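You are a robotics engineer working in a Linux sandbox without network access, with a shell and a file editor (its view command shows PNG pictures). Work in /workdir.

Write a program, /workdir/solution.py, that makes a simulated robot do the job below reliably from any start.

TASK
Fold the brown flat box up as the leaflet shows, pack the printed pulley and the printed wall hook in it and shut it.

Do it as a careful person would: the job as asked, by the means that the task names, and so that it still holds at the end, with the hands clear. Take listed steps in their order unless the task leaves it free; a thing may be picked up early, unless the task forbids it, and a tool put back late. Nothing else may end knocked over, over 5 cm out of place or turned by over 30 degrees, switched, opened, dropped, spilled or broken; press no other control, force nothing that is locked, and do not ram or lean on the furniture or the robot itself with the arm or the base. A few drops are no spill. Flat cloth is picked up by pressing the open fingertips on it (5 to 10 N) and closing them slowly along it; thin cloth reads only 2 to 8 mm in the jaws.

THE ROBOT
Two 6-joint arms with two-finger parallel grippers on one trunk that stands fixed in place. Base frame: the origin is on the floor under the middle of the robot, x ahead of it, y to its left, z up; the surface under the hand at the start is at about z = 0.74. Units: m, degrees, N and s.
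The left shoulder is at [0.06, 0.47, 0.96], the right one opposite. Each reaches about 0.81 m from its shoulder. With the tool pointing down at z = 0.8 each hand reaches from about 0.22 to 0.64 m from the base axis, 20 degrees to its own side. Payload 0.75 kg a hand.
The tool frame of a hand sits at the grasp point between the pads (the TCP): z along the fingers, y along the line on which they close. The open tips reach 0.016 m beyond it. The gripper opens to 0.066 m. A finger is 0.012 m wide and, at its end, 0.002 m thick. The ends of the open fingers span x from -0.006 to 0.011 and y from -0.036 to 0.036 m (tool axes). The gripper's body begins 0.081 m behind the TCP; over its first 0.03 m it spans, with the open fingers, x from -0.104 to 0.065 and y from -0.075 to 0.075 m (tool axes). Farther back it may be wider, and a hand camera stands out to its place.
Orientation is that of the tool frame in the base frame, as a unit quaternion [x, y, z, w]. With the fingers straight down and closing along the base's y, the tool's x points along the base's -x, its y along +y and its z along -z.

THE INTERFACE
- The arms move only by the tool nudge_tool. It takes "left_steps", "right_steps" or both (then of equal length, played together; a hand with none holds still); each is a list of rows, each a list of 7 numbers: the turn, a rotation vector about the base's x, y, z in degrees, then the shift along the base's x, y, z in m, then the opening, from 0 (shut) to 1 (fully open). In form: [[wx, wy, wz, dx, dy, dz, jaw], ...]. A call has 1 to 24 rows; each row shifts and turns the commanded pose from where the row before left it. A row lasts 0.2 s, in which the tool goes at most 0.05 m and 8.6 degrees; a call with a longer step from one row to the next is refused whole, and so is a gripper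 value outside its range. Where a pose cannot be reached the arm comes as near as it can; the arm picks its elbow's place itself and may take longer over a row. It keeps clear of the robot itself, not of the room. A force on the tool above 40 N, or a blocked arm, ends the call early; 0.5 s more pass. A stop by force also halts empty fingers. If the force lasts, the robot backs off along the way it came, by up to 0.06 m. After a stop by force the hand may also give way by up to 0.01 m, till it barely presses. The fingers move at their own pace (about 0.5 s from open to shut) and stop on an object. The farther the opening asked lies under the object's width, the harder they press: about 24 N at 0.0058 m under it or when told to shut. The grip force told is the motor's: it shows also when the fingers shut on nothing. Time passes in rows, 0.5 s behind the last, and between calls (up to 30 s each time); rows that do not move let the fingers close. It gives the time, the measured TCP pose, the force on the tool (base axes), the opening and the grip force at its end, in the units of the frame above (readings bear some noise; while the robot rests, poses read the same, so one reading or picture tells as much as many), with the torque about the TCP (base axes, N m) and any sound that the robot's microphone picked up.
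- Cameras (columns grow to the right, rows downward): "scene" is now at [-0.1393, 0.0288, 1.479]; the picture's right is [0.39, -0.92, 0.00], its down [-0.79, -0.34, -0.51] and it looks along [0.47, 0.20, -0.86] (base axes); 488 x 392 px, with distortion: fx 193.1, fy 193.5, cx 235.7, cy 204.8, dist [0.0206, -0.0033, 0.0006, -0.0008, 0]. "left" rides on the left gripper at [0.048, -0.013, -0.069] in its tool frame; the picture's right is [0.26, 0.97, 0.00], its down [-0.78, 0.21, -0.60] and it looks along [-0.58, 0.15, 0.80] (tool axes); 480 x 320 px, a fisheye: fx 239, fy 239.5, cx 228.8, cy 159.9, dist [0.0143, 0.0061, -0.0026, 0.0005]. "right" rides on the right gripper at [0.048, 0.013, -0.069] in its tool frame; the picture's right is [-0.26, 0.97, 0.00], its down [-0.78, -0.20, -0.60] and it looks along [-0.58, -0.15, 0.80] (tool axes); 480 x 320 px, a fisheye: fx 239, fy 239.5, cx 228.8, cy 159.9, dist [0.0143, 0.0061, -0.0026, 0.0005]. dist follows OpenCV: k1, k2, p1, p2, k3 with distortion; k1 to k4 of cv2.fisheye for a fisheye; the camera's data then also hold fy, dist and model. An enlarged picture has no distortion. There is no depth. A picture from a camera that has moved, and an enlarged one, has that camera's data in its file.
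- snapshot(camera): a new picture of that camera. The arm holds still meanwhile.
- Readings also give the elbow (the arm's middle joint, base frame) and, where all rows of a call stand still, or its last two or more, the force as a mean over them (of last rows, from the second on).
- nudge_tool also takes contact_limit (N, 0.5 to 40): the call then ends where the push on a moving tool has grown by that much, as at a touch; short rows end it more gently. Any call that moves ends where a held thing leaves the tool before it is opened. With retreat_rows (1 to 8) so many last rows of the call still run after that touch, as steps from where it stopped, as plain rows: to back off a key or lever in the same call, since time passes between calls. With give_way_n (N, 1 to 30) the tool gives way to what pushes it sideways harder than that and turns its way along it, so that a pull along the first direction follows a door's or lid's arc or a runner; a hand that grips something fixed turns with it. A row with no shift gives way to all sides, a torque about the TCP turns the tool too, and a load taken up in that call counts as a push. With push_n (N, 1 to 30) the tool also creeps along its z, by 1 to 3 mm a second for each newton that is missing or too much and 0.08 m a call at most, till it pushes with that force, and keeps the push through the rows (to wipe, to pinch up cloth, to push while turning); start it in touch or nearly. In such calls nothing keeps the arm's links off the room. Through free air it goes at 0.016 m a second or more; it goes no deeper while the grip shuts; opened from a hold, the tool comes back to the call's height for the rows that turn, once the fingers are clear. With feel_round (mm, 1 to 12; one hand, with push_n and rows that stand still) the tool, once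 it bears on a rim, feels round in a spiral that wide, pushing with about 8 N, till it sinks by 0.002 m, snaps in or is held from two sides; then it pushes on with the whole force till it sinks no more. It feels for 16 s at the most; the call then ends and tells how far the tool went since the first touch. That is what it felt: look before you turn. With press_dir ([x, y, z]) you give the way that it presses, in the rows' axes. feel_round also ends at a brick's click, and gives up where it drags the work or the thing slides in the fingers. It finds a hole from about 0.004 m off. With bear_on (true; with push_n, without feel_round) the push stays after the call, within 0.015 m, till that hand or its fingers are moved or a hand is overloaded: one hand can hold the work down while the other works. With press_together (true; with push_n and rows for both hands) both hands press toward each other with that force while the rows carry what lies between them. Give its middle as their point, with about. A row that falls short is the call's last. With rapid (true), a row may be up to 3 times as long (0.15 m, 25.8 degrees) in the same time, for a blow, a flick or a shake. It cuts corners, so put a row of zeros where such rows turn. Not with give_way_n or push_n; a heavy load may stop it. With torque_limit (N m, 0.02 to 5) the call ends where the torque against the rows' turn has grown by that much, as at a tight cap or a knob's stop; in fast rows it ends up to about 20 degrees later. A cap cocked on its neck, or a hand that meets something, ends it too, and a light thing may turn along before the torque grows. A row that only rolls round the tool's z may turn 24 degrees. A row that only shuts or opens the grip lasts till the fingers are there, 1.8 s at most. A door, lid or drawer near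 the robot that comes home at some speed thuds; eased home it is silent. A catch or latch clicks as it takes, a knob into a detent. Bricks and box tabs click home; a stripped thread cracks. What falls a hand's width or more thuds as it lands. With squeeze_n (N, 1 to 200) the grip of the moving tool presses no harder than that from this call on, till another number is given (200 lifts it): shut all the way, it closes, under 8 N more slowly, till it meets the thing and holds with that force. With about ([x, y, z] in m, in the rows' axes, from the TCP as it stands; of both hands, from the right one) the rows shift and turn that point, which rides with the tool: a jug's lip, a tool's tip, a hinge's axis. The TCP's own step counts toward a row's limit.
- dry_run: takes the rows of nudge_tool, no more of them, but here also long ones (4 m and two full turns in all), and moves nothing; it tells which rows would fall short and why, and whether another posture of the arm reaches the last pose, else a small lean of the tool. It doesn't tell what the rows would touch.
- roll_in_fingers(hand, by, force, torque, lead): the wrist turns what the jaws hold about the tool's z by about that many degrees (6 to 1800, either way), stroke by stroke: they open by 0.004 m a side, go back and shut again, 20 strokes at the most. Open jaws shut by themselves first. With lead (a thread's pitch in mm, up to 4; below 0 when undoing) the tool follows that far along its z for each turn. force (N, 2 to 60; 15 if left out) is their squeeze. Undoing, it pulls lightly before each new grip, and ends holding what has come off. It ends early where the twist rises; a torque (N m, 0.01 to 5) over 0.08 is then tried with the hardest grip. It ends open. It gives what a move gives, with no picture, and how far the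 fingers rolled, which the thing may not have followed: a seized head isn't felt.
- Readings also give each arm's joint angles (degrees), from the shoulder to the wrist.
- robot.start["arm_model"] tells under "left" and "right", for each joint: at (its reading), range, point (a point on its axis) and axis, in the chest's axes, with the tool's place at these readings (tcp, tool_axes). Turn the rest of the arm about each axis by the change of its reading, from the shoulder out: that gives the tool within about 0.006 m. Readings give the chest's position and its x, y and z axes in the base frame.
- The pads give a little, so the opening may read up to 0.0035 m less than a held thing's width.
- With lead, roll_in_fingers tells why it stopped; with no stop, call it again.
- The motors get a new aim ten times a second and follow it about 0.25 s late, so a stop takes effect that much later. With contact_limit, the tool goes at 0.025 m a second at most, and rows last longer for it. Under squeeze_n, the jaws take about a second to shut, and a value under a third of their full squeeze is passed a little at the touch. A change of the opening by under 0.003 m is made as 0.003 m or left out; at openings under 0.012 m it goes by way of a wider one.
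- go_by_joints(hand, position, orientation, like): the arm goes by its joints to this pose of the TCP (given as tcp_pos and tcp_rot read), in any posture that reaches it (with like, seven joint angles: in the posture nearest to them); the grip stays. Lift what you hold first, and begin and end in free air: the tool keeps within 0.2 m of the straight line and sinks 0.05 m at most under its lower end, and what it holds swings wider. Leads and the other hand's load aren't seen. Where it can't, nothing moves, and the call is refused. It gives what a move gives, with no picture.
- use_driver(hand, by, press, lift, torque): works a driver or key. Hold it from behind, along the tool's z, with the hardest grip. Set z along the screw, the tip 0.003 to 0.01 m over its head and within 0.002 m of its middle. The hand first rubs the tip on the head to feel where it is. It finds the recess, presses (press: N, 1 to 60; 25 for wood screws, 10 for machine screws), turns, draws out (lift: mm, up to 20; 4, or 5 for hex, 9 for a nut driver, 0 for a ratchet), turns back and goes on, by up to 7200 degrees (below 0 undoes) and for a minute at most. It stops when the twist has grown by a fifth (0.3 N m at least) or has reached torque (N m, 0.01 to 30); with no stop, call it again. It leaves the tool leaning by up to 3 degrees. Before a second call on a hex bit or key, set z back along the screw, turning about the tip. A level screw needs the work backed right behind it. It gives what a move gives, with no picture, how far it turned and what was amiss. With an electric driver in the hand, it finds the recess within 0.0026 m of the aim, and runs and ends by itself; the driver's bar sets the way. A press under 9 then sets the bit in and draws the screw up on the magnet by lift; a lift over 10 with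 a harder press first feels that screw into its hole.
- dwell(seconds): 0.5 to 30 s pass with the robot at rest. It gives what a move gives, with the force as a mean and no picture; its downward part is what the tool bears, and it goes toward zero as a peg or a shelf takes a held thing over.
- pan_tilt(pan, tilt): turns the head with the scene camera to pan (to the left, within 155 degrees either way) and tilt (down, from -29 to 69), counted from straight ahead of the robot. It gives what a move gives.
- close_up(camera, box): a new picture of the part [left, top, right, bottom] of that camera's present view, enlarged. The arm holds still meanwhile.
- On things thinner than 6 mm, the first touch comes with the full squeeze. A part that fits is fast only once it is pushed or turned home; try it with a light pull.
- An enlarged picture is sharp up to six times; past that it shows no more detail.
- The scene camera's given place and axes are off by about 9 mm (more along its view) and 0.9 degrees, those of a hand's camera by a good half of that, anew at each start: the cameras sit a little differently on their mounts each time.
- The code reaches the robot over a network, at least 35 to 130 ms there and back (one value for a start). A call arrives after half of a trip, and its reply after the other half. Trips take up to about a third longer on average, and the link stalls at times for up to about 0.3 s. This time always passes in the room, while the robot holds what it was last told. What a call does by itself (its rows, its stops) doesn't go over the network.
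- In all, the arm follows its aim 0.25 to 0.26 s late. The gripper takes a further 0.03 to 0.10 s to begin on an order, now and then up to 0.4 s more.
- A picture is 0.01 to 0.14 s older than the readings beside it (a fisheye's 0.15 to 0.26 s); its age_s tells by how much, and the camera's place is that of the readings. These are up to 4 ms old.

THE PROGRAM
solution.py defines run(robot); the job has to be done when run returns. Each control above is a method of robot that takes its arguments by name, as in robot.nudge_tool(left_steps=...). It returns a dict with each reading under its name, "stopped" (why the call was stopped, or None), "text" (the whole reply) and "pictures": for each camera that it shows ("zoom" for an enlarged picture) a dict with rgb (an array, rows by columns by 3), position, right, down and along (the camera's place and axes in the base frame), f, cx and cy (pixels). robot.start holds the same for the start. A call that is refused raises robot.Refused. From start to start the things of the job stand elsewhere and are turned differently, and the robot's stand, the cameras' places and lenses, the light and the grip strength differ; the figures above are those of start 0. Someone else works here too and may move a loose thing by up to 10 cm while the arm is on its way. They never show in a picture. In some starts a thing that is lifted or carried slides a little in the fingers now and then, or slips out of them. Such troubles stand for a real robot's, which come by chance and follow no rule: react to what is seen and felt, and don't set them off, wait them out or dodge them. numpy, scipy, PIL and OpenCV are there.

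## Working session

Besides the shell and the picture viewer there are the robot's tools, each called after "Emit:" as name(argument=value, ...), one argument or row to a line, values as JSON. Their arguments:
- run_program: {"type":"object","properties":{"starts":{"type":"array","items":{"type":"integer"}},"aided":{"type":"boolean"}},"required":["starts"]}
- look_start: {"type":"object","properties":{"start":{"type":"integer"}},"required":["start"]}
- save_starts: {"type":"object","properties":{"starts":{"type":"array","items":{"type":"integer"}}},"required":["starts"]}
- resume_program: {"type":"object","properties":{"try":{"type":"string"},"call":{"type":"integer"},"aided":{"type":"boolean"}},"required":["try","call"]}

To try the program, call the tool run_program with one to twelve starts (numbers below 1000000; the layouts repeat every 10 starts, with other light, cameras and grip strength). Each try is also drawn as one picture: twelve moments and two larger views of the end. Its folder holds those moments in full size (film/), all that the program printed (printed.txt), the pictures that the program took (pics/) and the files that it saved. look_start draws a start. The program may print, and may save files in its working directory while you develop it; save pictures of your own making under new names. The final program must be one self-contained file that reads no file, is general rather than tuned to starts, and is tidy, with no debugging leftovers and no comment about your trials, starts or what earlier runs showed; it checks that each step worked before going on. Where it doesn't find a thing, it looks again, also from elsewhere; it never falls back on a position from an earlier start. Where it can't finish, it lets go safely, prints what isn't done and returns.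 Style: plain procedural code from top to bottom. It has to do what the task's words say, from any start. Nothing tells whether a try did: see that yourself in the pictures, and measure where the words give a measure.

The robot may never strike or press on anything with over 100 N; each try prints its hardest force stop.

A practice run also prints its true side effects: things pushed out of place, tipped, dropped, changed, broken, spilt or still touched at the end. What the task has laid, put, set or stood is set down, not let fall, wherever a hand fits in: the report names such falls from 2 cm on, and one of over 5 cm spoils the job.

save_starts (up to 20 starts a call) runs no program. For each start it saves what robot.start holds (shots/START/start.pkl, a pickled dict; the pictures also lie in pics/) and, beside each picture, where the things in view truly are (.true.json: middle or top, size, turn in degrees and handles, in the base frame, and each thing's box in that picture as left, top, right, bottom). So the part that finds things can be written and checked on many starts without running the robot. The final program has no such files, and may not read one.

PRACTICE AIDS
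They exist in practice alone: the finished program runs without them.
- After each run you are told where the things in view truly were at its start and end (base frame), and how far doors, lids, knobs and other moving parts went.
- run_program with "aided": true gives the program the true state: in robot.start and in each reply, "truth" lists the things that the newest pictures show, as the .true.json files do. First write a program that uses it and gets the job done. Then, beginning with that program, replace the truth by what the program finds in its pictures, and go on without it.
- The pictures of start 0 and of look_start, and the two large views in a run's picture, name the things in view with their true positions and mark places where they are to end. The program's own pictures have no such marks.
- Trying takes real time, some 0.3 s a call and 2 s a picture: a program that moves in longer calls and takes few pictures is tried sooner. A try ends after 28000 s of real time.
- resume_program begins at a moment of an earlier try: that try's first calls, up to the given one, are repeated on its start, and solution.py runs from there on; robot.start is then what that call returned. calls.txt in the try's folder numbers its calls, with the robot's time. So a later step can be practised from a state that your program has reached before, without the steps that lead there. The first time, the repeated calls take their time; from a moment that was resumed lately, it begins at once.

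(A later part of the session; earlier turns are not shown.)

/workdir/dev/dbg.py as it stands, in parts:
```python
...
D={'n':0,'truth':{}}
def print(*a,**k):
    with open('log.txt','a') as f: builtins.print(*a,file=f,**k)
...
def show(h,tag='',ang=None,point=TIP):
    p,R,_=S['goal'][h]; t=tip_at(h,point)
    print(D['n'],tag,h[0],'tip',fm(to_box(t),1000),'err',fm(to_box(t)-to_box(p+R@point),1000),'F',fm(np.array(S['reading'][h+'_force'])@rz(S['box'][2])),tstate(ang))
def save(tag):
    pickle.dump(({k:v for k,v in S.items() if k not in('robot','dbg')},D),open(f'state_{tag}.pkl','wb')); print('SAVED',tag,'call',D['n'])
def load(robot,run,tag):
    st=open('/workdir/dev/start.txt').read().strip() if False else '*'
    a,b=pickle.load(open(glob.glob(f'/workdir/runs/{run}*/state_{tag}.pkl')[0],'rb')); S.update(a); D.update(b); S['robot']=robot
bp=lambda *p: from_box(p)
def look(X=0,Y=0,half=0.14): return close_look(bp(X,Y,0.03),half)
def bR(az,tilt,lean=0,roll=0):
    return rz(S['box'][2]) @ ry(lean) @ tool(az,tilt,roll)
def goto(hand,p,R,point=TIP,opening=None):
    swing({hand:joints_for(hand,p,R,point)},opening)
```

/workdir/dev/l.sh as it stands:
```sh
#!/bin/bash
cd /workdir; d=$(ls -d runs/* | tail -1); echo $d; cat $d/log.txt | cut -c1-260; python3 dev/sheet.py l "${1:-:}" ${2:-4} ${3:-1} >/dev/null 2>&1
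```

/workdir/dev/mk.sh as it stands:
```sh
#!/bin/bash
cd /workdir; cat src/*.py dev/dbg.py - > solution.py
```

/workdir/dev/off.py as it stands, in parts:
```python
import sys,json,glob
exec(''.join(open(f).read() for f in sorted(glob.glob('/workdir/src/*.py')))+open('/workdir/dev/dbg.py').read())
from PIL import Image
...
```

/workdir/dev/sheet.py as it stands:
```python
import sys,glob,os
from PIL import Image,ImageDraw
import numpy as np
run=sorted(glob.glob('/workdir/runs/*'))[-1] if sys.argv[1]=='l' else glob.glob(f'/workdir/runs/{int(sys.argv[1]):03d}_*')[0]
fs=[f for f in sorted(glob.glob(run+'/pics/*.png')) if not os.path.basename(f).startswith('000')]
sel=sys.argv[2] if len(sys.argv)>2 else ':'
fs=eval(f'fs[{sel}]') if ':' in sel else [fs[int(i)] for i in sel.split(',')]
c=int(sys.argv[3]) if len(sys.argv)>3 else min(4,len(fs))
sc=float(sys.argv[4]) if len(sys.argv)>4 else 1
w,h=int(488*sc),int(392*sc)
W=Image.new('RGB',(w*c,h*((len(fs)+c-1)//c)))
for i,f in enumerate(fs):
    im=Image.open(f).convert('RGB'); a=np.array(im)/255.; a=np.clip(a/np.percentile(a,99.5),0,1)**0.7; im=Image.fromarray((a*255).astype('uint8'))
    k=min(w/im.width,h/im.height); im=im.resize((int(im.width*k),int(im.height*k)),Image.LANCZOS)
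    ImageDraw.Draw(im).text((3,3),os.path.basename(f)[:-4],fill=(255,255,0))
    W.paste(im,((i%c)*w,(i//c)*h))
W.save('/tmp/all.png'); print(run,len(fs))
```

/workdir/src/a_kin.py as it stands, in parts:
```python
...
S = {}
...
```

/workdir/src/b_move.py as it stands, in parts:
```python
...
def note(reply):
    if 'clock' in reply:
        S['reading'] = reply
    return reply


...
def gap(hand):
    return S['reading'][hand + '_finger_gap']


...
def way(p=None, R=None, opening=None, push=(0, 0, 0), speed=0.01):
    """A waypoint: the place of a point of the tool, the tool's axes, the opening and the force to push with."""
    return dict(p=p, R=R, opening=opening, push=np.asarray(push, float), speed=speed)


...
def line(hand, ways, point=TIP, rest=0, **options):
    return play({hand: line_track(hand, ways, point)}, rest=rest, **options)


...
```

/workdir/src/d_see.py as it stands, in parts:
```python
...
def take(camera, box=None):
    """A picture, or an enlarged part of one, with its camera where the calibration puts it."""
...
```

```bash
cd /workdir; dev/mk.sh <<'EOF'
def run(robot):
    load(robot,'016_start6','cal')
    h='right'; s=-1; Y=0.0; L=0.0475
    P=np.array([0.0025,0,0.016]); DOWN=np.array([0,0,-1.])
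    def pose(X,z,rho,g,F=0,sp=0.006,tilt=0):
        R=bR(90,tilt,-s*rho)
        return way(bp(s*X,Y,z)-R@[0,s*g/2,0],R,g,F*DOWN,sp)
    def sh(tag):
        show(h,tag+' gap %.1f/%.0fN'%(gap(h)*1000,S['reading'][h+'_grasp_force']),point=np.array([0.0025,s*gap(h)/2,0.016]))
    X0=0.0815-0.0135+0.002-0.004
    w=pose(X0,0.05,-3,0.066); goto(h,w['p'],w['R'],P,0.066)
    line(h,[pose(X0,0.015,-3,0.066),pose(X0,0.004,-3,0.066),pose(X0,0.004,-2.5,0.066,8)],P,rest=2); sh('press')
    line(h,[pose(X0+0.007,0.004,-2.5,0.050,8)],P,rest=3); sh('close')
    line(h,[pose(X0+0.007,0.004,15,0.049,8)],P,rest=1); sh('15')
    line(h,[pose(X0+0.007,0.004,30,0.048,6,tilt=15)],P,rest=1); sh('30')
    line(h,[pose(X0+0.007,0.004,40,0.047,6,tilt=25)],P,rest=1); sh('40')
    save('r40')
    line(h,[pose(X0+0.007,0.004,40,0.066,3,tilt=25)],P,rest=3); sh('open')
    for t in (1,10):
        note(robot.dwell(seconds=t)); sh('dwell')
    line(h,[pose(X0+0.007,0.06,40,0.066,0,tilt=25,sp=0.02)],P,rest=1); sh('up')
    RL=bR(-80,25); PL=np.array([0.008,0,0.016])
    R=bR(90,30,s*20); P=np.array([0.008,-s*0.033,0.015]); Y=-0.04
    goto('right',bp(s*0.14,Y,0.06),R,P,0.066)
    goto('left',bp(0.02,0.04,0.04),RL,PL,0.066)
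    line('left',[way(bp(0.02,0.04,0.003)),way(push=6*DOWN)],PL,rest=2); show('left','press',point=PL)
    def arc(a,r): return bp(s*(0.0815+r*np.cos(np.radians(a))+0.0015*np.sin(np.radians(a))),Y,0.0015+r*np.sin(np.radians(a))-0.0015*np.cos(np.radians(a)))
    line(h,[way(bp(s*0.14,Y,0.012)),way(arc(18,0.04))],P,rest=1); show(h,'under',point=P)
    for a in (45,60,75,90,75,60,45,90,105,120,105,90,75,60,120,135,120,105,90,75):
        line(h,[way(arc(a,0.04))],P,rest=2); show(h,'a%d'%a,point=P)
    for t in (2,20):
        note(robot.dwell(seconds=t)); show(h,'dwell',point=P)
    take(h); look()
EOF
```

```text
(no output)
```

Emit:
resume_program(
  try="016_start6",
  call=40,
  aided=true,
)

```text
start 6: the program ran to its end; ended at 156 s after 38 calls; force stops 0; side effects: print box is still touched; picture: runs/018_start6/film.png
truly, at the start (base frame, m): brown flat box middle [0.434, 0.014, 0.741], turned 170.0 degrees; printed pulley middle [0.653, 0.134, 0.749], turned 99.0 degrees; brown flat box inside top [0.434, 0.012, 0.743], turned 170.0 degrees; printed wall hook middle [0.566, -0.216, 0.749], turned -100.0 degrees; brown flat box lid middle [0.4, -0.18, 0.741], turned to 0.0 degrees (shut 90.0, open 0.0); brown flat box lid flap middle [0.384, -0.269, 0.741], turned to 0.0 degrees (shut 90.0, open 0.0); brown flat box right lid wing middle [0.306, -0.166, 0.741], turned to 0.0 degrees (shut 90.0, open 0.0); planet gear middle [0.385, 0.695, 0.752], turned 101.0 degrees; brown flat box left lid wing middle [0.494, -0.199, 0.741], turned to 0.0 degrees (shut 90.0, open 0.0); brown flat box back wall middle [0.417, -0.086, 0.741], turned to -0.0 degrees (shut 90.0, open 0.0); planet gear middle [0.41, 0.772, 0.752], turned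 112.0 degrees; brown flat box right back ear middle [0.313, -0.067, 0.741], turned to 0.0 degrees (shut 90.0, open 0.0); brown flat box left back ear middle [0.521, -0.103, 0.741], turned to 0.0 degrees (shut 90.0, open 0.0); sun gear middle [0.385, 0.535, 0.769], turned -83.0 degrees; brown flat box right side middle [0.33, 0.032, 0.741], turned to -0.0 degrees (shut 90.0, open 0.0); ring gear middle [0.56, 0.715, 0.748], turned -90.0 degrees
truly, at the end (base frame, m): brown flat box middle [0.437, 0.013, 0.741], turned 170.0 degrees; printed pulley middle [0.653, 0.134, 0.749], turned 99.0 degrees; brown flat box inside top [0.437, 0.011, 0.743], turned 170.0 degrees; printed wall hook middle [0.566, -0.216, 0.749], turned -100.0 degrees; brown flat box front wall middle [0.455, 0.112, 0.742], turned to 0.3 degrees (shut 90.0, open 0.0); brown flat box right side middle [0.333, 0.032, 0.744], turned to 5.1 degrees (shut 90.0, open 0.0); brown flat box wall top middle [0.46, 0.139, 0.742], turned to 0.0 degrees (shut 90.0, open 0.0); brown flat box right back ear middle [0.316, -0.067, 0.744], turned to 0.7 degrees (shut 90.0, open 0.0); brown flat box left side middle [0.541, -0.006, 0.742], turned to 0.0 degrees (shut 90.0, open 0.0); brown flat box left front ear middle [0.559, 0.095, 0.742], turned to 0.2 degrees (shut 90.0, open 0.0); brown flat box back wall middle [0.419, -0.086, 0.741], turned to 0.0 degrees (shut 90.0, open 0.0); brown flat box inner wall middle [0.465, 0.166, 0.742], turned to 0.0 degrees (shut 90.0, open 0.0); brown flat box right front ear middle [0.352, 0.133, 0.744], turned to 0.1 degrees (shut 90.0, open 0.0); brown flat box left back ear middle [0.523, -0.104, 0.742], turned to 0.1 degrees (shut 90.0, open 0.0); brown flat box right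 lid wing middle [0.308, -0.166, 0.742], turned to 0.0 degrees (shut 90.0, open 0.0); brown flat box lid middle [0.402, -0.18, 0.741], turned to -0.0 degrees (shut 90.0, open 0.0)
truly, parts that move: brown flat box lid turns from 90 (shut) to 0 (open) degrees: 0 at the start, -0.2 to 0 on the way, -0 at the end; brown flat box lid flap turns from 90 (shut) to 0 (open) degrees: 0 at the start, 0 to 0 on the way, 0 at the end; brown flat box right lid wing turns from 90 (shut) to 0 (open) degrees: 0 at the start, 0 to 0 on the way, 0 at the end; brown flat box left lid wing turns from 90 (shut) to 0 (open) degrees: 0 at the start, 0 to 0 on the way, 0 at the end; brown flat box back wall turns from 90 (shut) to 0 (open) degrees: -0 at the start, -0 to 0.2 on the way, 0 at the end; brown flat box right back ear turns from 90 (shut) to 0 (open) degrees: 0 at the start, 0 to 0.8 on the way, 0.7 at the end; brown flat box left back ear turns from 90 (shut) to 0 (open) degrees: 0 at the start, 0 to 0.2 on the way, 0.1 at the end; brown flat box right side turns from 90 (shut) to 0 (open) degrees: -0 at the start, -0 to 21 on the way, 5.1 at the end
```

```bash
cd /workdir; dev/l.sh 1: 3
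```

```text
runs/018_start6
42 press gap 65.7/0N r tip [-66 -0 4] err [-0 -0 -0] F [-3 -8 19] box [2 2 1] 0/0
43 close gap 57.7/16N r tip [-72 -0 4] err [-3 -0 -0] F [-1 3 20] box [2 2 1] 0/0
44 15 gap 56.7/13N r tip [-71 0 4] err [-2 0 1] F [-14 -26 20] box [2 2 1] 0/0 sN=21
45 30 gap 46.5/0N r tip [-75 0 6] err [-1 0 2] F [11 20 6] box [4 1 1] 0/0 sN=5
46 40 gap 46.5/0N r tip [-74 0 8] err [-0 0 4] F [6 9 6] box [4 1 1] 0/0 sN=5
SAVED r40 call 46
47 open gap 65.4/0N r tip [-70 3 8] err [3 3 4] F [15 20 0] box [7 4 1] -1/0 sN=5
48 dwell gap 65.4/0N r tip [-70 3 8] err [3 3 4] F [11 15 0] box [7 4 1] -1/0 sN=5
49 dwell gap 65.7/0N r tip [-71 2 8] err [2 2 4] F [6 7 0] box [7 3 1] -1/0 sN=5
50 up gap 66.0/0N r tip [-75 -2 52] err [-2 -2 -8] F [1 2 -9] box [5 2 1] 0/0 sN=5
53 press l tip [20 41 2] err [-0 1 -1] F [11 -5 17] box [5 2 1] 0/0 sN=5
54 under r tip [-119 -40 12] err [1 0 -1] F [-4 -12 7] box [5 2 1] 0/0 sN=5
55 a45 r tip [-110 -40 27] err [0 -0 -1] F [-1 -2 -8] box [5 2 1] 0/0 sN=5
56 a60 r tip [-103 -40 33] err [-0 -0 -2] F [1 -2 -8] box [5 2 1] 0/0 sN=5
57 a75 r tip [-93 -40 38] err [1 0 -2] F [0 -2 -8] box [5 2 1] 0/0 sN=5
58 a90 r tip [-82 -39 42] err [1 1 0] F [-6 -15 4] box [5 2 1] 0/0 sN=5
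59 a75 r tip [-93 -39 38] err [1 1 -1] F [5 16 -7] box [5 2 1] 0/0 sN=5
60 a60 r tip [-102 -38 36] err [1 2 1] F [2 6 1] box [5 2 1] 0/0 sN=5
61 a45 r tip [-110 -38 30] err [1 2 1] F [-0 2 3] box [5 2 1] 0/0 sN=5
62 a90 r tip [-82 -40 39] err [1 -0 -2] F [-2 -3 -9] box [5 2 1] 0/0 sN=5
63 a105 r tip [-72 -40 40] err [1 0 -0] F [-6 -14 5] box [5 2 1] 0/0 sN=5
64 a120 r tip [-61 -39 37] err [1 1 0] F [-7 -14 5] box [5 2 1] 0/0 sN=5
65 a105 r tip [-71 -40 39] err [1 -0 -2] F [7 15 -8] box [5 2 1] 0/0 sN=5
66 a90 r tip [-82 -40 40] err [1 -0 -2] F [6 16 -8] box [5 2 1] 0/0 sN=5
67 a75 r tip [-92 -40 38] err [1 0 -2] F [5 16 -7] box [5 2 1] 0/0 sN=5
68 a60 r tip [-102 -38 35] err [1 2 -0] F [2 6 0] box [5 2 1] 0/0 sN=5
69 a120 r tip [-62 -39 37] err [1 1 -0] F [-6 -15 4] box [5 2 1] 0/0 sN=5
70 a135 r tip [-53 -38 32] err [1 2 1] F [-8 -15 4] box [5 2 1] 0/0 sN=5
71 a120 r tip [-62 -41 34] err [1 -1 -3] F [8 16 -7] box [5 2 1] 0/0 sN=5
72 a105 r tip [-72 -39 39] err [1 1 -2] F [7 15 -9] box [5 2 1] 0/0 sN=5
73 a90 r tip [-82 -39 40] err [1 1 -2] F [6 16 -8] box [5 2 1] 0/0 sN=5
74 a75 r tip [-94 -39 38] err [-0 1 -1] F [5 17 -7] box [5 2 1] 0/0 sN=5
75 dwell r tip [-94 -40 38] err [-0 0 -1] F [6 15 -7] box [5 2 1] 0/0 sN=5
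76 dwell r tip [-94 -39 43] err [-0 1 3] F [1 5 -5] box [5 2 1] 0/0 sN=5
```

```bash
cd /workdir; tail -3 runs/018_start6/calls.txt; python3 - <<'EOF'
s=open('/workdir/dev/dbg.py').read()
s=s.replace("""def save(tag):
    pickle.dump(({k:v for k,v in S.items() if k not in('robot','dbg')},D),open(f'state_{tag}.pkl','wb')); print('SAVED',tag,'call',D['n'])
""","""def save(tag,quiet=False):
    a={k:v for k,v in S.items() if k not in('robot','dbg')}
    a['reading']={k:v for k,v in a['reading'].items() if k not in('pictures','truth')}
    if 'scene' in a: a['scene']={k:(v if k!='rgb' else v.shape) for k,v in a['scene'].items() if k!='brown'}
    pickle.dump((a,D),open(f'state_{tag}.pkl','wb'))
    if not quiet: print('SAVED',tag,'call',D['n'])
""")
s=s.replace("S.update(a); D.update(b); S['robot']=robot","S.update(a); D.update(b); S['robot']=robot\n    if isinstance(S['scene']['rgb'],tuple): S['scene']['rgb']=np.zeros(S['scene']['rgb'],'uint8')")
s=s.replace("    p,R,_=S['goal'][h];","    save(D['n'],True); p,R,_=S['goal'][h];")
open('/workdir/dev/dbg.py','w').write(s)
EOF
dev/mk.sh <<'EOF'
def run(robot):
    load(robot,'016_start6','cal')
    h='right'; s=-1; Y=0.0; L=0.0475
    P=np.array([0.0025,0,0.016]); DOWN=np.array([0,0,-1.])
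    def pose(X,z,rho,g,F=0,sp=0.008,tilt=0):
        R=bR(90,tilt,-s*rho)
        return way(bp(s*X,Y,z)-R@[0,s*g/2,0],R,g,F*DOWN,sp)
    def sh(tag):
        show(h,tag+' gap %.1f/%.0fN'%(gap(h)*1000,S['reading'][h+'_grasp_force']),point=np.array([0.0025,s*gap(h)/2,0.016]))
    X0=0.0815-0.0135+0.002-0.004
    w=pose(X0,0.05,-3,0.066); goto(h,w['p'],w['R'],P,0.066)
    line(h,[pose(X0,0.015,-3,0.066),pose(X0,0.004,-3,0.066),pose(X0,0.004,-2.5,0.066,8)],P,rest=2); sh('press')
    line(h,[pose(X0+0.007,0.004,-2.5,0.050,8)],P,rest=3); sh('close')
    line(h,[pose(X0+0.007,0.004,24,0.048,8)],P,rest=1); sh('24')
    line(h,[pose(X0+0.007,0.004,24,0.066,3)],P,rest=3); sh('open')
    line(h,[pose(X0+0.007,0.06,10,0.066,0,sp=0.02)],P,rest=1); sh('up')
    RL=bR(-80,25); PL=np.array([0.008,0,0.016])
    R=bR(90,20,s*35); P=np.array([0.008,-s*0.034,0.016]); Y=-0.04
    goto('right',bp(s*0.14,Y,0.06),R,P,0.066)
    goto('left',bp(0.02,0.04,0.04),RL,PL,0.066)
    line('left',[way(bp(0.02,0.04,0.003)),way(push=6*DOWN)],PL,rest=2); show('left','press',point=PL)
    def arc(a,r): return bp(s*(0.0815+r*np.cos(np.radians(a))+0.0015*np.sin(np.radians(a))),Y,0.0015+r*np.sin(np.radians(a))-0.0015*np.cos(np.radians(a)))
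    line(h,[way(bp(s*0.135,Y,0.012)),way(bp(s*0.133,Y,0.001),speed=0.005),way(bp(s*0.122,Y,0.002),speed=0.005)],P,rest=1); show(h,'under',point=P); take(h)
    for a in (15,30,45,60,75,90,75,60,45,30,90,105,120,105,90,75,60,120,135,120,105,90,75,60):
        line(h,[way(arc(a,0.04))],P,rest=2); show(h,'a%d'%a,point=P)
        if D['truth']['right side']['now']<12 and a>20: return
    for t in (2,20):
        note(robot.dwell(seconds=t)); show(h,'dwell',point=P)
    take(h); look()
EOF
```

```text
76 156.3 s dwell
77 156.4 s snapshot
78 156.4 s close_up
```

Emit:
resume_program(
  try="016_start6",
  call=40,
  aided=true,
)

```text
start 6: the program crashed; ended at 73 s after 3 calls; force stops 0; side effects: print box is still touched; print box right side is still touched; picture: runs/019_start6/film.png
truly, at the start (base frame, m): brown flat box middle [0.434, 0.014, 0.741], turned 170.0 degrees; printed pulley middle [0.653, 0.134, 0.749], turned 99.0 degrees; brown flat box inside top [0.434, 0.012, 0.743], turned 170.0 degrees; printed wall hook middle [0.566, -0.216, 0.749], turned -100.0 degrees; brown flat box lid middle [0.4, -0.18, 0.741], turned to 0.0 degrees (shut 90.0, open 0.0); brown flat box lid flap middle [0.384, -0.269, 0.741], turned to 0.0 degrees (shut 90.0, open 0.0); brown flat box right lid wing middle [0.306, -0.166, 0.741], turned to 0.0 degrees (shut 90.0, open 0.0); planet gear middle [0.385, 0.695, 0.752], turned 101.0 degrees; brown flat box left lid wing middle [0.494, -0.199, 0.741], turned to 0.0 degrees (shut 90.0, open 0.0); brown flat box back wall middle [0.417, -0.086, 0.741], turned to -0.0 degrees (shut 90.0, open 0.0); planet gear middle [0.41, 0.772, 0.752], turned 112.0 degrees; brown flat box right back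 ear middle [0.313, -0.067, 0.741], turned to 0.0 degrees (shut 90.0, open 0.0); brown flat box left back ear middle [0.521, -0.103, 0.741], turned to 0.0 degrees (shut 90.0, open 0.0); sun gear middle [0.385, 0.535, 0.769], turned -83.0 degrees; brown flat box right side middle [0.33, 0.032, 0.741], turned to -0.0 degrees (shut 90.0, open 0.0); ring gear middle [0.56, 0.715, 0.748], turned -90.0 degrees
truly, at the end (base frame, m): brown flat box middle [0.434, 0.014, 0.741], turned 170.0 degrees; printed pulley middle [0.653, 0.134, 0.749], turned 99.0 degrees; brown flat box inside top [0.433, 0.012, 0.743], turned 170.0 degrees; printed wall hook middle [0.566, -0.216, 0.749], turned -100.0 degrees; brown flat box right side middle [0.33, 0.032, 0.742], turned to 0.6 degrees (shut 90.0, open 0.0); brown flat box right front ear middle [0.348, 0.133, 0.742], turned to -0.0 degrees (shut 90.0, open 0.0); brown flat box right back ear middle [0.312, -0.067, 0.742], turned to 0.1 degrees (shut 90.0, open 0.0); brown flat box front wall middle [0.451, 0.113, 0.742], turned to 0.3 degrees (shut 90.0, open 0.0); brown flat box back wall middle [0.416, -0.085, 0.742], turned to 0.1 degrees (shut 90.0, open 0.0); brown flat box wall top middle [0.456, 0.14, 0.742], turned to -0.0 degrees (shut 90.0, open 0.0); brown flat box inner wall middle [0.461, 0.167, 0.742], turned to -0.0 degrees (shut 90.0, open 0.0); brown flat box right lid wing middle [0.305, -0.166, 0.742], turned to 0.0 degrees (shut 90.0, open 0.0); brown flat box left side middle [0.538, -0.004, 0.742], turned to 0.0 degrees (shut 90.0, open 0.0); brown flat box lid middle [0.4, -0.179, 0.742], turned to -0.1 degrees (shut 90.0, open 0.0); brown flat box left front ear middle [0.555, 0.096, 0.742], turned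 to 0.1 degrees (shut 90.0, open 0.0); brown flat box left back ear middle [0.52, -0.103, 0.742], turned to 0.1 degrees (shut 90.0, open 0.0)
truly, parts that move: brown flat box lid turns from 90 (shut) to 0 (open) degrees: 0 at the start, -0.1 to 0 on the way, -0.1 at the end; brown flat box lid flap turns from 90 (shut) to 0 (open) degrees: 0 at the start, 0 to 0 on the way, 0 at the end; brown flat box right lid wing turns from 90 (shut) to 0 (open) degrees: 0 at the start, 0 to 0 on the way, 0 at the end; brown flat box left lid wing turns from 90 (shut) to 0 (open) degrees: 0 at the start, 0 to 0 on the way, 0 at the end; brown flat box back wall turns from 90 (shut) to 0 (open) degrees: -0 at the start, -0 to 0.1 on the way, 0.1 at the end; brown flat box right back ear turns from 90 (shut) to 0 (open) degrees: 0 at the start, 0 to 0.1 on the way, 0.1 at the end; brown flat box left back ear turns from 90 (shut) to 0 (open) degrees: 0 at the start, 0 to 0.1 on the way, 0.1 at the end; brown flat box right side turns from 90 (shut) to 0 (open) degrees: -0 at the start, -0 to 0.6 on the way, 0.6 at the end
Traceback (most recent call last):
  File "solution.py", line 669, in run
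    line(h,[pose(X0+0.007,0.004,24,0.048,8)],P,rest=1); sh('24')
    ~~~~^^^^^^^^^^^^^^^^^^^^^^^^^^^^^^^^^^^^^^^^^^^^^^
  File "solution.py", line 218, in line
    return play({hand: line_track(hand, ways, point)}, rest=rest, **options)
                       ~~~~~~~~~~^^^^^^^^^^^^^^^^^^^
  File "solution.py", line 210, in line_track
    raise Failed('a place is out of the %s arm\'s reach' % hand)
<run_path>.Failed: a place is out of the right arm's reach
```

```bash
cd /workdir; dev/l.sh 1: 3
```

```text
runs/019_start6
42 press gap 65.7/0N r tip [-67 -2 4] err [-1 -2 -0] F [-4 -8 20] box [2 2 1] 0/0
43 close gap 57.0/15N r tip [-72 -1 4] err [-3 -1 -0] F [-10 -26 20] box [2 2 1] 0/0
```

```bash
cd /workdir; sed -i "s/h='right'; s=-1; Y=0.0; L/h='right'; s=-1; Y=-0.05; L/" solution.py
```

```text
(no output)
```

Emit:
resume_program(
  try="016_start6",
  call=40,
  aided=true,
)

```text
start 6: the program ran to its end; ended at 146 s after 39 calls; force stops 0; side effects: print box is still touched; picture: runs/020_start6/film.png
truly, at the start (base frame, m): brown flat box middle [0.434, 0.014, 0.741], turned 170.0 degrees; printed pulley middle [0.653, 0.134, 0.749], turned 99.0 degrees; brown flat box inside top [0.434, 0.012, 0.743], turned 170.0 degrees; printed wall hook middle [0.566, -0.216, 0.749], turned -100.0 degrees; brown flat box lid middle [0.4, -0.18, 0.741], turned to 0.0 degrees (shut 90.0, open 0.0); brown flat box lid flap middle [0.384, -0.269, 0.741], turned to 0.0 degrees (shut 90.0, open 0.0); brown flat box right lid wing middle [0.306, -0.166, 0.741], turned to 0.0 degrees (shut 90.0, open 0.0); planet gear middle [0.385, 0.695, 0.752], turned 101.0 degrees; brown flat box left lid wing middle [0.494, -0.199, 0.741],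 turned to 0.0 degrees (shut 90.0, open 0.0); brown flat box back wall middle [0.417, -0.086, 0.741], turned to -0.0 degrees (shut 90.0, open 0.0); planet gear middle [0.41, 0.772, 0.752], turned 112.0 degrees; brown flat box right back ear middle [0.313, -0.067, 0.741], turned to 0.0 degrees (shut 90.0, open 0.0); brown flat box left back ear middle [0.521, -0.103, 0.741], turned to 0.0 degrees (shut 90.0, open 0.0); sun gear middle [0.385, 0.535, 0.769], turned -83.0 degrees; brown flat box right side middle [0.33, 0.032, 0.741], turned to -0.0 degrees (shut 90.0, open 0.0); ring gear middle [0.56, 0.715, 0.748], turned -90.0 degrees
truly, at the end (base frame, m): brown flat box middle [0.436, 0.013, 0.741], turned 170.0 degrees; printed pulley middle [0.653, 0.134, 0.749], turned 99.0 degrees; brown flat box inside top [0.436, 0.011, 0.743], turned 170.0 degrees; printed wall hook middle [0.566, -0.216, 0.749], turned -100.0 degrees; brown flat box right side middle [0.346, 0.028, 0.763], turned to 64.5 degrees (shut 90.0, open 0.0); brown flat box front wall middle [0.453, 0.112, 0.742], turned to 0.4 degrees (shut 90.0, open 0.0); brown flat box right back ear middle [0.329, -0.071, 0.763], turned to 0.1 degrees (shut 90.0, open 0.0); brown flat box wall top middle [0.458, 0.139, 0.742], turned to -0.0 degrees (shut 90.0, open 0.0); brown flat box left side middle [0.541, -0.005, 0.742], turned to 0.0 degrees (shut 90.0, open 0.0); brown flat box left front ear middle [0.558, 0.096, 0.742], turned to 0.3 degrees (shut 90.0, open 0.0); brown flat box inner wall middle [0.462, 0.166, 0.742], turned to -0.0 degrees (shut 90.0, open 0.0); brown flat box back wall middle [0.419, -0.087, 0.741], turned to 0.0 degrees (shut 90.0, open 0.0); brown flat box right front ear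 middle [0.363, 0.129, 0.763], turned to -0.0 degrees (shut 90.0, open 0.0); brown flat box left back ear middle [0.524, -0.104, 0.742], turned to 0.1 degrees (shut 90.0, open 0.0); brown flat box right lid wing middle [0.309, -0.168, 0.742], turned to 0.0 degrees (shut 90.0, open 0.0); brown flat box lid middle [0.403, -0.181, 0.742], turned to -0.0 degrees (shut 90.0, open 0.0)
truly, parts that move: brown flat box lid turns from 90 (shut) to 0 (open) degrees: 0 at the start, -0.4 to 0 on the way, -0 at the end; brown flat box lid flap turns from 90 (shut) to 0 (open) degrees: 0 at the start, 0 to 0 on the way, 0 at the end; brown flat box right lid wing turns from 90 (shut) to 0 (open) degrees: 0 at the start, 0 to 0 on the way, 0 at the end; brown flat box left lid wing turns from 90 (shut) to 0 (open) degrees: 0 at the start, 0 to 0 on the way, -0 at the end; brown flat box back wall turns from 90 (shut) to 0 (open) degrees: -0 at the start, -0 to 0.4 on the way, 0 at the end; brown flat box right back ear turns from 90 (shut) to 0 (open) degrees: 0 at the start, 0 to 0.1 on the way, 0.1 at the end; brown flat box left back ear turns from 90 (shut) to 0 (open) degrees: 0 at the start, 0 to 0.1 on the way, 0.1 at the end; brown flat box right side turns from 90 (shut) to 0 (open) degrees: -0 at the start, -0 to 126.5 on the way, 64.5 at the end
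```

```bash
cd /workdir; dev/l.sh 1: 3
```

```text
runs/020_start6
42 press gap 65.4/0N r tip [-67 -51 4] err [-1 -1 -0] F [-4 -7 19] box [2 2 1] 0/0
43 close gap 57.7/16N r tip [-72 -51 4] err [-3 -1 -0] F [-8 -16 18] box [1 2 1] 0/0
44 24 gap 51.8/8N r tip [-74 -50 4] err [-3 0 1] F [-13 -21 21] box [3 2 1] 0/0 sN=30
45 open gap 65.7/0N r tip [-73 -49 5] err [-0 1 1] F [13 24 -1] box [5 3 1] 0/0 sN=9
46 up gap 66.0/0N r tip [-74 -51 55] err [-1 -1 -5] F [11 23 -4] box [5 0 1] 0/0 sN=9
49 press l tip [20 40 2] err [-0 -0 -1] F [-7 2 14] box [5 0 1] 0/0 sN=9
50 under r tip [-126 -39 2] err [-4 1 0] F [-5 -12 7] box [5 0 1] 0/0 sN=9
52 a15 r tip [-123 -41 6] err [-2 -1 -4] F [0 3 -11] box [5 0 1] 0/0 sN=14
53 a30 r tip [-121 -41 14] err [-4 -1 -6] F [-2 -0 -12] box [5 0 1] 0/0 sN=23
54 a45 r tip [-118 -42 20] err [-7 -2 -9] F [-3 -1 -12] box [5 0 1] 0/0 sN=31
55 a60 r tip [-112 -41 28] err [-9 -1 -7] F [-5 -2 -10] box [5 0 1] 0/0 sN=43
56 a75 r tip [-102 -40 35] err [-9 0 -5] F [-6 -3 -9] box [5 0 1] 0/0 sN=57
57 a90 r tip [-92 -39 38] err [-9 1 -4] F [-7 -9 -2] box [5 0 1] 0/0 sN=72
58 a75 r tip [-97 -39 37] err [-4 1 -3] F [2 15 -12] box [5 0 1] 0/0 sN=65
59 a60 r tip [-106 -40 34] err [-3 -0 -1] F [-1 3 4] box [5 0 1] 0/0 sN=54
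60 a45 r tip [-112 -39 29] err [-1 1 0] F [1 3 5] box [5 0 1] 0/0 sN=44
61 a30 r tip [-117 -40 21] err [-0 0 0] F [1 2 5] box [5 0 1] 0/0 sN=35
62 a90 r tip [-91 -40 35] err [-8 -0 -7] F [-5 -1 -11] box [5 0 1] 0/0 sN=73
63 a105 r tip [-80 -40 37] err [-8 -0 -4] F [-9 -16 3] box [5 0 1] 0/0 sN=91
64 a120 r tip [-70 -39 36] err [-7 1 -1] F [-8 -13 6] box [5 0 1] 0/0 sN=109
65 a105 r tip [-77 -39 38] err [-5 1 -2] F [2 16 -10] box [5 0 1] 0/0 sN=96
66 a90 r tip [-86 -39 39] err [-3 1 -2] F [4 17 -10] box [5 0 1] 0/0 sN=83
67 a75 r tip [-95 -40 37] err [-1 0 -2] F [4 17 -10] box [5 0 1] 0/0 sN=69
68 a60 r tip [-103 -40 35] err [-0 0 -0] F [0 2 2] box [5 0 1] 0/0 sN=57
69 a120 r tip [-70 -38 36] err [-7 2 -1] F [-9 -14 5] box [5 0 1] 0/0 sN=108
70 a135 r tip [-59 -38 31] err [-5 2 1] F [-8 -12 7] box [4 1 1] 0/0 sN=126
71 a120 r tip [-67 -38 35] err [-4 2 -1] F [3 15 -8] box [4 1 1] 0/0 sN=114
72 a105 r tip [-75 -39 39] err [-3 1 -2] F [3 15 -9] box [4 1 1] 0/0 sN=99
73 a90 r tip [-85 -39 39] err [-2 1 -2] F [4 17 -9] box [4 1 1] 0/0 sN=85
74 a75 r tip [-94 -40 38] err [-0 -0 -2] F [4 15 -8] box [4 1 1] 0/0 sN=71
75 a60 r tip [-103 -41 35] err [-1 -1 -1] F [1 -3 3] box [4 1 1] 0/0 sN=64
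76 dwell r tip [-104 -43 34] err [-1 -3 -1] F [-0 -5 4] box [4 1 1] 0/0 sN=64
77 dwell r tip [-104 -43 32] err [-1 -3 -4] F [1 -4 2] box [4 1 1] 0/0 sN=64
```

```bash
cd /workdir; dev/mk.sh <<'EOF'
def run(robot):
    load(robot,'020_start6',77)
    h='right'; s=-1; P=np.array([0.008,-s*0.034,0.016]); Y=-0.04
    def arc(a,r): return bp(s*(0.0775+r*np.cos(np.radians(a))+0.0015*np.sin(np.radians(a))),Y,0.0015+r*np.sin(np.radians(a))-0.0015*np.cos(np.radians(a)))
    def sweep(a0,a1,r=0.038): line(h,[way(arc(a,r)) for a in np.linspace(a0,a1,2+int(abs(a1-a0)/15))[1:]],P,rest=2); show(h,'a%d'%a1,'sN fN bN',point=P)
    sweep(60,130)
    note(robot.dwell(seconds=25)); show(h,'dwell','sN',point=P)
    sweep(130,45)
    for k in range(2):
        sweep(45,130); sweep(130,45)
    for a in (150,165,180,200):
        sweep(45,a); 
        if a==200: take(h)
        sweep(a,50)
    note(robot.dwell(seconds=25)); show(h,'dwell','sN',point=P)
    look()
EOF
```

```text
(no output)
```

Emit:
resume_program(
  try="020_start6",
  call=77,
  aided=true,
)

```text
start 6: the program crashed; ended at 198 s after 12 calls; force stops 1, the hardest at 40 N; side effects: print box is still touched; print box right side is still touched; picture: runs/021_start6/film.png
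truly, at the start (base frame, m): brown flat box middle [0.434, 0.014, 0.741], turned 170.0 degrees; printed pulley middle [0.653, 0.134, 0.749], turned 99.0 degrees; brown flat box inside top [0.434, 0.012, 0.743], turned 170.0 degrees; printed wall hook middle [0.566, -0.216, 0.749], turned -100.0 degrees; brown flat box lid middle [0.4, -0.18, 0.741], turned to 0.0 degrees (shut 90.0, open 0.0); brown flat box lid flap middle [0.384, -0.269, 0.741], turned to 0.0 degrees (shut 90.0, open 0.0); brown flat box right lid wing middle [0.306, -0.166, 0.741], turned to 0.0 degrees (shut 90.0, open 0.0); planet gear middle [0.385, 0.695, 0.752], turned 101.0 degrees; brown flat box left lid wing middle [0.494, -0.199, 0.741], turned to 0.0 degrees (shut 90.0, open 0.0); brown flat box back wall middle [0.417, -0.086, 0.741], turned to -0.0 degrees (shut 90.0, open 0.0); planet gear middle [0.41, 0.772, 0.752], turned 112.0 degrees; brown flat box right back ear middle [0.313, -0.067, 0.741], turned to 0.0 degrees (shut 90.0, open 0.0); brown flat box left back ear middle [0.521, -0.103, 0.741], turned to 0.0 degrees (shut 90.0, open 0.0); sun gear middle [0.385, 0.535, 0.769], turned -83.0 degrees; brown flat box right side middle [0.33, 0.032, 0.741], turned to -0.0 degrees (shut 90.0, open 0.0); ring gear middle [0.56, 0.715, 0.748], turned -90.0 degrees
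truly, at the end (base frame, m): brown flat box middle [0.445, 0.019, 0.741], turned 171.0 degrees; printed pulley middle [0.653, 0.134, 0.749], turned 99.0 degrees; brown flat box inside top [0.445, 0.017, 0.743], turned 171.0 degrees; printed wall hook middle [0.566, -0.216, 0.749], turned -100.0 degrees; brown flat box right side middle [0.384, 0.028, 0.755], turned to 145.7 degrees (shut 90.0, open 0.0); brown flat box front wall middle [0.461, 0.119, 0.742], turned to 0.6 degrees (shut 90.0, open 0.0); brown flat box right back ear middle [0.362, -0.066, 0.765], turned to -27.8 degrees (shut 90.0, open 0.0); brown flat box back wall middle [0.43, -0.081, 0.742], turned to 0.2 degrees (shut 90.0, open 0.0); brown flat box wall top middle [0.465, 0.146, 0.742], turned to -0.1 degrees (shut 90.0, open 0.0); brown flat box left side middle [0.55, 0.003, 0.742], turned to 0.3 degrees (shut 90.0, open 0.0); brown flat box right front ear middle [0.392, 0.127, 0.766], turned to -27.8 degrees (shut 90.0, open 0.0); brown flat box left front ear middle [0.565, 0.104, 0.742], turned to 0.5 degrees (shut 90.0, open 0.0); brown flat box inner wall middle [0.469, 0.172, 0.742], turned to -0.1 degrees (shut 90.0, open 0.0); brown flat box left back ear middle [0.534, -0.096, 0.742], turned to 0.5 degrees (shut 90.0, open 0.0); brown flat box lid middle [0.415, -0.175, 0.742], turned to -0.3 degrees (shut 90.0, open 0.0); brown flat box right lid wing middle [0.321, -0.163, 0.742], turned to 0.0 degrees (shut 90.0, open 0.0)
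truly, parts that move: brown flat box lid turns from 90 (shut) to 0 (open) degrees: 0 at the start, -0.4 to 0 on the way, -0.3 at the end; brown flat box lid flap turns from 90 (shut) to 0 (open) degrees: 0 at the start, 0 to 0 on the way, 0 at the end; brown flat box right lid wing turns from 90 (shut) to 0 (open) degrees: 0 at the start, 0 to 0 on the way, 0 at the end; brown flat box left lid wing turns from 90 (shut) to 0 (open) degrees: 0 at the start, 0 to 0 on the way, -0 at the end; brown flat box back wall turns from 90 (shut) to 0 (open) degrees: -0 at the start, -0 to 0.4 on the way, 0.2 at the end; brown flat box right back ear turns from 90 (shut) to 0 (open) degrees: 0 at the start, -27.9 to 0.1 on the way, -27.8 at the end; brown flat box left back ear turns from 90 (shut) to 0 (open) degrees: 0 at the start, 0 to 0.6 on the way, 0.5 at the end; brown flat box right side turns from 90 (shut) to 0 (open) degrees: -0 at the start, -0 to 145.7 on the way, 145.7 at the end
Traceback (most recent call last):
  File "solution.py", line 667, in run
    sweep(45,a);
    ~~~~~^^^^^^
  File "solution.py", line 660, in sweep
    def sweep(a0,a1,r=0.038): line(h,[way(arc(a,r)) for a in np.linspace(a0,a1,2+int(abs(a1-a0)/15))[1:]],P,rest=2); show(h,'a%d'%a1,'sN fN bN',point=P)
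                              ~~~~^^^^^^^^^^^^^^^^^^^^^^^^^^^^^^^^^^^^^^^^^^^^^^^^^^^^^^^^^^^^^^^^^^^^^^^^^^^^^^^^^
  File "solution.py", line 218, in line
    return play({hand: line_track(hand, ways, point)}, rest=rest, **options)
  File "solution.py", line 175, in play
    raise Failed('a move was stopped: ' + str(reply['stopped']))
<run_path>.Failed: a move was stopped: stopped in row 12 (right hand): the force on the tool passed its limit at 40 N (the readings are from after the stop); the commanded pose is now the measured one
```

```bash
cd /workdir; dev/l.sh -2: 3
```

```text
runs/021_start6
78 a130 r tip [-60 -38 33] err [-5 2 1] F [-8 -15 7] box [4 1 1] 0/0 sN=125 fN=-0 bN=0
79 dwell r tip [-57 -37 31] err [-3 3 -0] F [-3 -3 4] box [5 2 1] 0/0 sN=130
80 a45 r tip [-105 -39 29] err [0 1 1] F [2 2 4] box [5 2 1] 0/0 sN=77 fN=-0 bN=0
81 a130 r tip [-58 -38 33] err [-4 2 1] F [-8 -14 7] box [5 2 1] 0/0 sN=127 fN=-0 bN=0
82 a45 r tip [-106 -39 28] err [-1 1 0] F [1 3 5] box [5 2 1] 0/0 sN=77 fN=-0 bN=0
83 a130 r tip [-58 -38 32] err [-4 2 1] F [-8 -14 6] box [5 2 1] 0/0 sN=128 fN=-0 bN=0
84 a45 r tip [-106 -39 28] err [-0 1 1] F [2 3 4] box [5 2 1] 0/0 sN=77 fN=-0 bN=0
85 a150 r tip [-50 -38 26] err [-5 2 5] F [-12 -20 12] box [6 3 1] 1/0 sN=141 fN=-12 bN=-12
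86 a50 r tip [-103 -40 30] err [0 0 0] F [1 1 4] box [6 3 1] 1/0 sN=80 fN=-0 bN=-1
87 a165 r tip [-45 -35 24] err [-4 5 11] F [-13 -20 18] box [9 5 1] 1/0 sN=145 fN=-22 bN=-22
88 a50 r tip [-103 -39 31] err [0 1 1] F [1 3 4] box [9 5 1] 1/0 sN=82 fN=-9 bN=-9
   ! 89 ['stops so far: 1, the hardest at 40 N', 'stopped in row 12 (right hand): the force on the tool passed its limit at 40 N (the readings are from after the stop); the commanded pose is now the measured one']
```

```bash
cd /workdir; dev/mk.sh <<'EOF'
def run(robot):
    load(robot,'020_start6',77)
    h='right'; s=-1; P=np.array([0.008,-s*0.034,0.016]); Y=-0.04
    def arc(a,r): return bp(s*(0.0775+r*np.cos(np.radians(a))+0.0015*np.sin(np.radians(a))),Y,0.0015+r*np.sin(np.radians(a))-0.0015*np.cos(np.radians(a)))
    def sweep(a0,a1,r=0.038): line(h,[way(arc(a,r),speed=0.015) for a in np.linspace(a0,a1,2+int(abs(a1-a0)/25))[1:]],P,rest=2); return D['truth']['right side']['now']
    sweep(60,50); t0=time.time()
    for T in (3,6,12,30,60,120):
        a=sweep(50,136)
        for k in range(int(np.ceil(T/30))): note(robot.dwell(seconds=min(T,30)))
        b=D['truth']['right side']['now']
        print(T,a,b,'rest',sweep(136,50),time.time()-t0)
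    for k in range(4):
        note(robot.dwell(seconds=30)); print('wait',D['truth']['right side']['now'],time.time()-t0)
    show(h,point=P)
EOF
```

```text
(no output)
```

Emit:
resume_program(
  try="020_start6",
  call=77,
  aided=true,
)

```text
start 6: the program ran to its end; ended at 527 s after 27 calls; force stops 0; side effects: print box is still touched; picture: runs/022_start6/film.png
truly, at the start (base frame, m): brown flat box middle [0.434, 0.014, 0.741], turned 170.0 degrees; printed pulley middle [0.653, 0.134, 0.749], turned 99.0 degrees; brown flat box inside top [0.434, 0.012, 0.743], turned 170.0 degrees; printed wall hook middle [0.566, -0.216, 0.749], turned -100.0 degrees; brown flat box lid middle [0.4, -0.18, 0.741], turned to 0.0 degrees (shut 90.0, open 0.0); brown flat box lid flap middle [0.384, -0.269, 0.741], turned to 0.0 degrees (shut 90.0, open 0.0); brown flat box right lid wing middle [0.306, -0.166, 0.741], turned to 0.0 degrees (shut 90.0, open 0.0); planet gear middle [0.385, 0.695, 0.752], turned 101.0 degrees; brown flat box left lid wing middle [0.494, -0.199, 0.741], turned to 0.0 degrees (shut 90.0, open 0.0); brown flat box back wall middle [0.417, -0.086, 0.741], turned to -0.0 degrees (shut 90.0, open 0.0); planet gear middle [0.41, 0.772, 0.752], turned 112.0 degrees; brown flat box right back ear middle [0.313, -0.067, 0.741], turned to 0.0 degrees (shut 90.0, open 0.0); brown flat box left back ear middle [0.521, -0.103, 0.741], turned to 0.0 degrees (shut 90.0, open 0.0); sun gear middle [0.385, 0.535, 0.769], turned -83.0 degrees; brown flat box right side middle [0.33, 0.032, 0.741], turned to -0.0 degrees (shut 90.0, open 0.0); ring gear middle [0.56, 0.715, 0.748], turned -90.0 degrees
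truly, at the end (base frame, m): brown flat box middle [0.437, 0.014, 0.741], turned 171.0 degrees; printed pulley middle [0.653, 0.134, 0.749], turned 99.0 degrees; brown flat box inside top [0.437, 0.012, 0.743], turned 171.0 degrees; printed wall hook middle [0.566, -0.216, 0.749], turned -100.0 degrees; brown flat box right side middle [0.353, 0.028, 0.765], turned to 80.9 degrees (shut 90.0, open 0.0); brown flat box front wall middle [0.454, 0.113, 0.742], turned to 0.1 degrees (shut 90.0, open 0.0); brown flat box right back ear middle [0.336, -0.071, 0.765], turned to -0.9 degrees (shut 90.0, open 0.0); brown flat box wall top middle [0.458, 0.14, 0.742], turned to -0.1 degrees (shut 90.0, open 0.0); brown flat box left side middle [0.542, -0.004, 0.742], turned to 0.0 degrees (shut 90.0, open 0.0); brown flat box left front ear middle [0.558, 0.097, 0.742], turned to 0.1 degrees (shut 90.0, open 0.0); brown flat box inner wall middle [0.463, 0.167, 0.742], turned to -0.0 degrees (shut 90.0, open 0.0); brown flat box right front ear middle [0.37, 0.129, 0.765], turned to -0.9 degrees (shut 90.0, open 0.0); brown flat box back wall middle [0.421, -0.086, 0.741], turned to 0.0 degrees (shut 90.0, open 0.0); brown flat box left back ear middle [0.525, -0.102, 0.742], turned to 0.1 degrees (shut 90.0, open 0.0); brown flat box right lid wing middle [0.311, -0.167, 0.741], turned to -0.0 degrees (shut 90.0, open 0.0); brown flat box lid middle [0.405, -0.18, 0.741], turned to -0.0 degrees (shut 90.0, open 0.0)
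truly, parts that move: brown flat box lid turns from 90 (shut) to 0 (open) degrees: 0 at the start, 0 to 0 on the way, -0 at the end; brown flat box lid flap turns from 90 (shut) to 0 (open) degrees: 0 at the start, 0 to 0 on the way, 0 at the end; brown flat box right lid wing turns from 90 (shut) to 0 (open) degrees: 0 at the start, 0 to 0 on the way, -0 at the end; brown flat box left lid wing turns from 90 (shut) to 0 (open) degrees: 0 at the start, 0 to 0 on the way, 0 at the end; brown flat box back wall turns from 90 (shut) to 0 (open) degrees: -0 at the start, -0 to -0 on the way, 0 at the end; brown flat box right back ear turns from 90 (shut) to 0 (open) degrees: 0 at the start, -3.3 to 0.1 on the way, -0.9 at the end; brown flat box left back ear turns from 90 (shut) to 0 (open) degrees: 0 at the start, 0 to 0.1 on the way, 0.1 at the end; brown flat box right side turns from 90 (shut) to 0 (open) degrees: -0 at the start, -0 to 136.1 on the way, 80.9 at the end
```

```bash
cd /workdir; dev/l.sh -2: 3
```

```text
runs/022_start6
3 132.2 133.0 rest 75.9 4.5954430103302
6 131.5 133.3 rest 78.7 10.970831632614136
12 133.6 134.7 rest 80.0 20.198720693588257
30 132.6 135.8 rest 80.8 36.16129946708679
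60 131.6 135.5 rest 80.8 70.5547525882721
120 131.3 136.1 rest 81.0 139.06552934646606
wait 81.0 155.52406120300293
wait 80.9 171.40750551223755
wait 80.9 188.22556686401367
wait 80.9 204.95210576057434
104  r tip [-106 -44 22] err [-3 -4 -8] F [-0 -0 0] box [5 3 1] 1/0 sN=81
```

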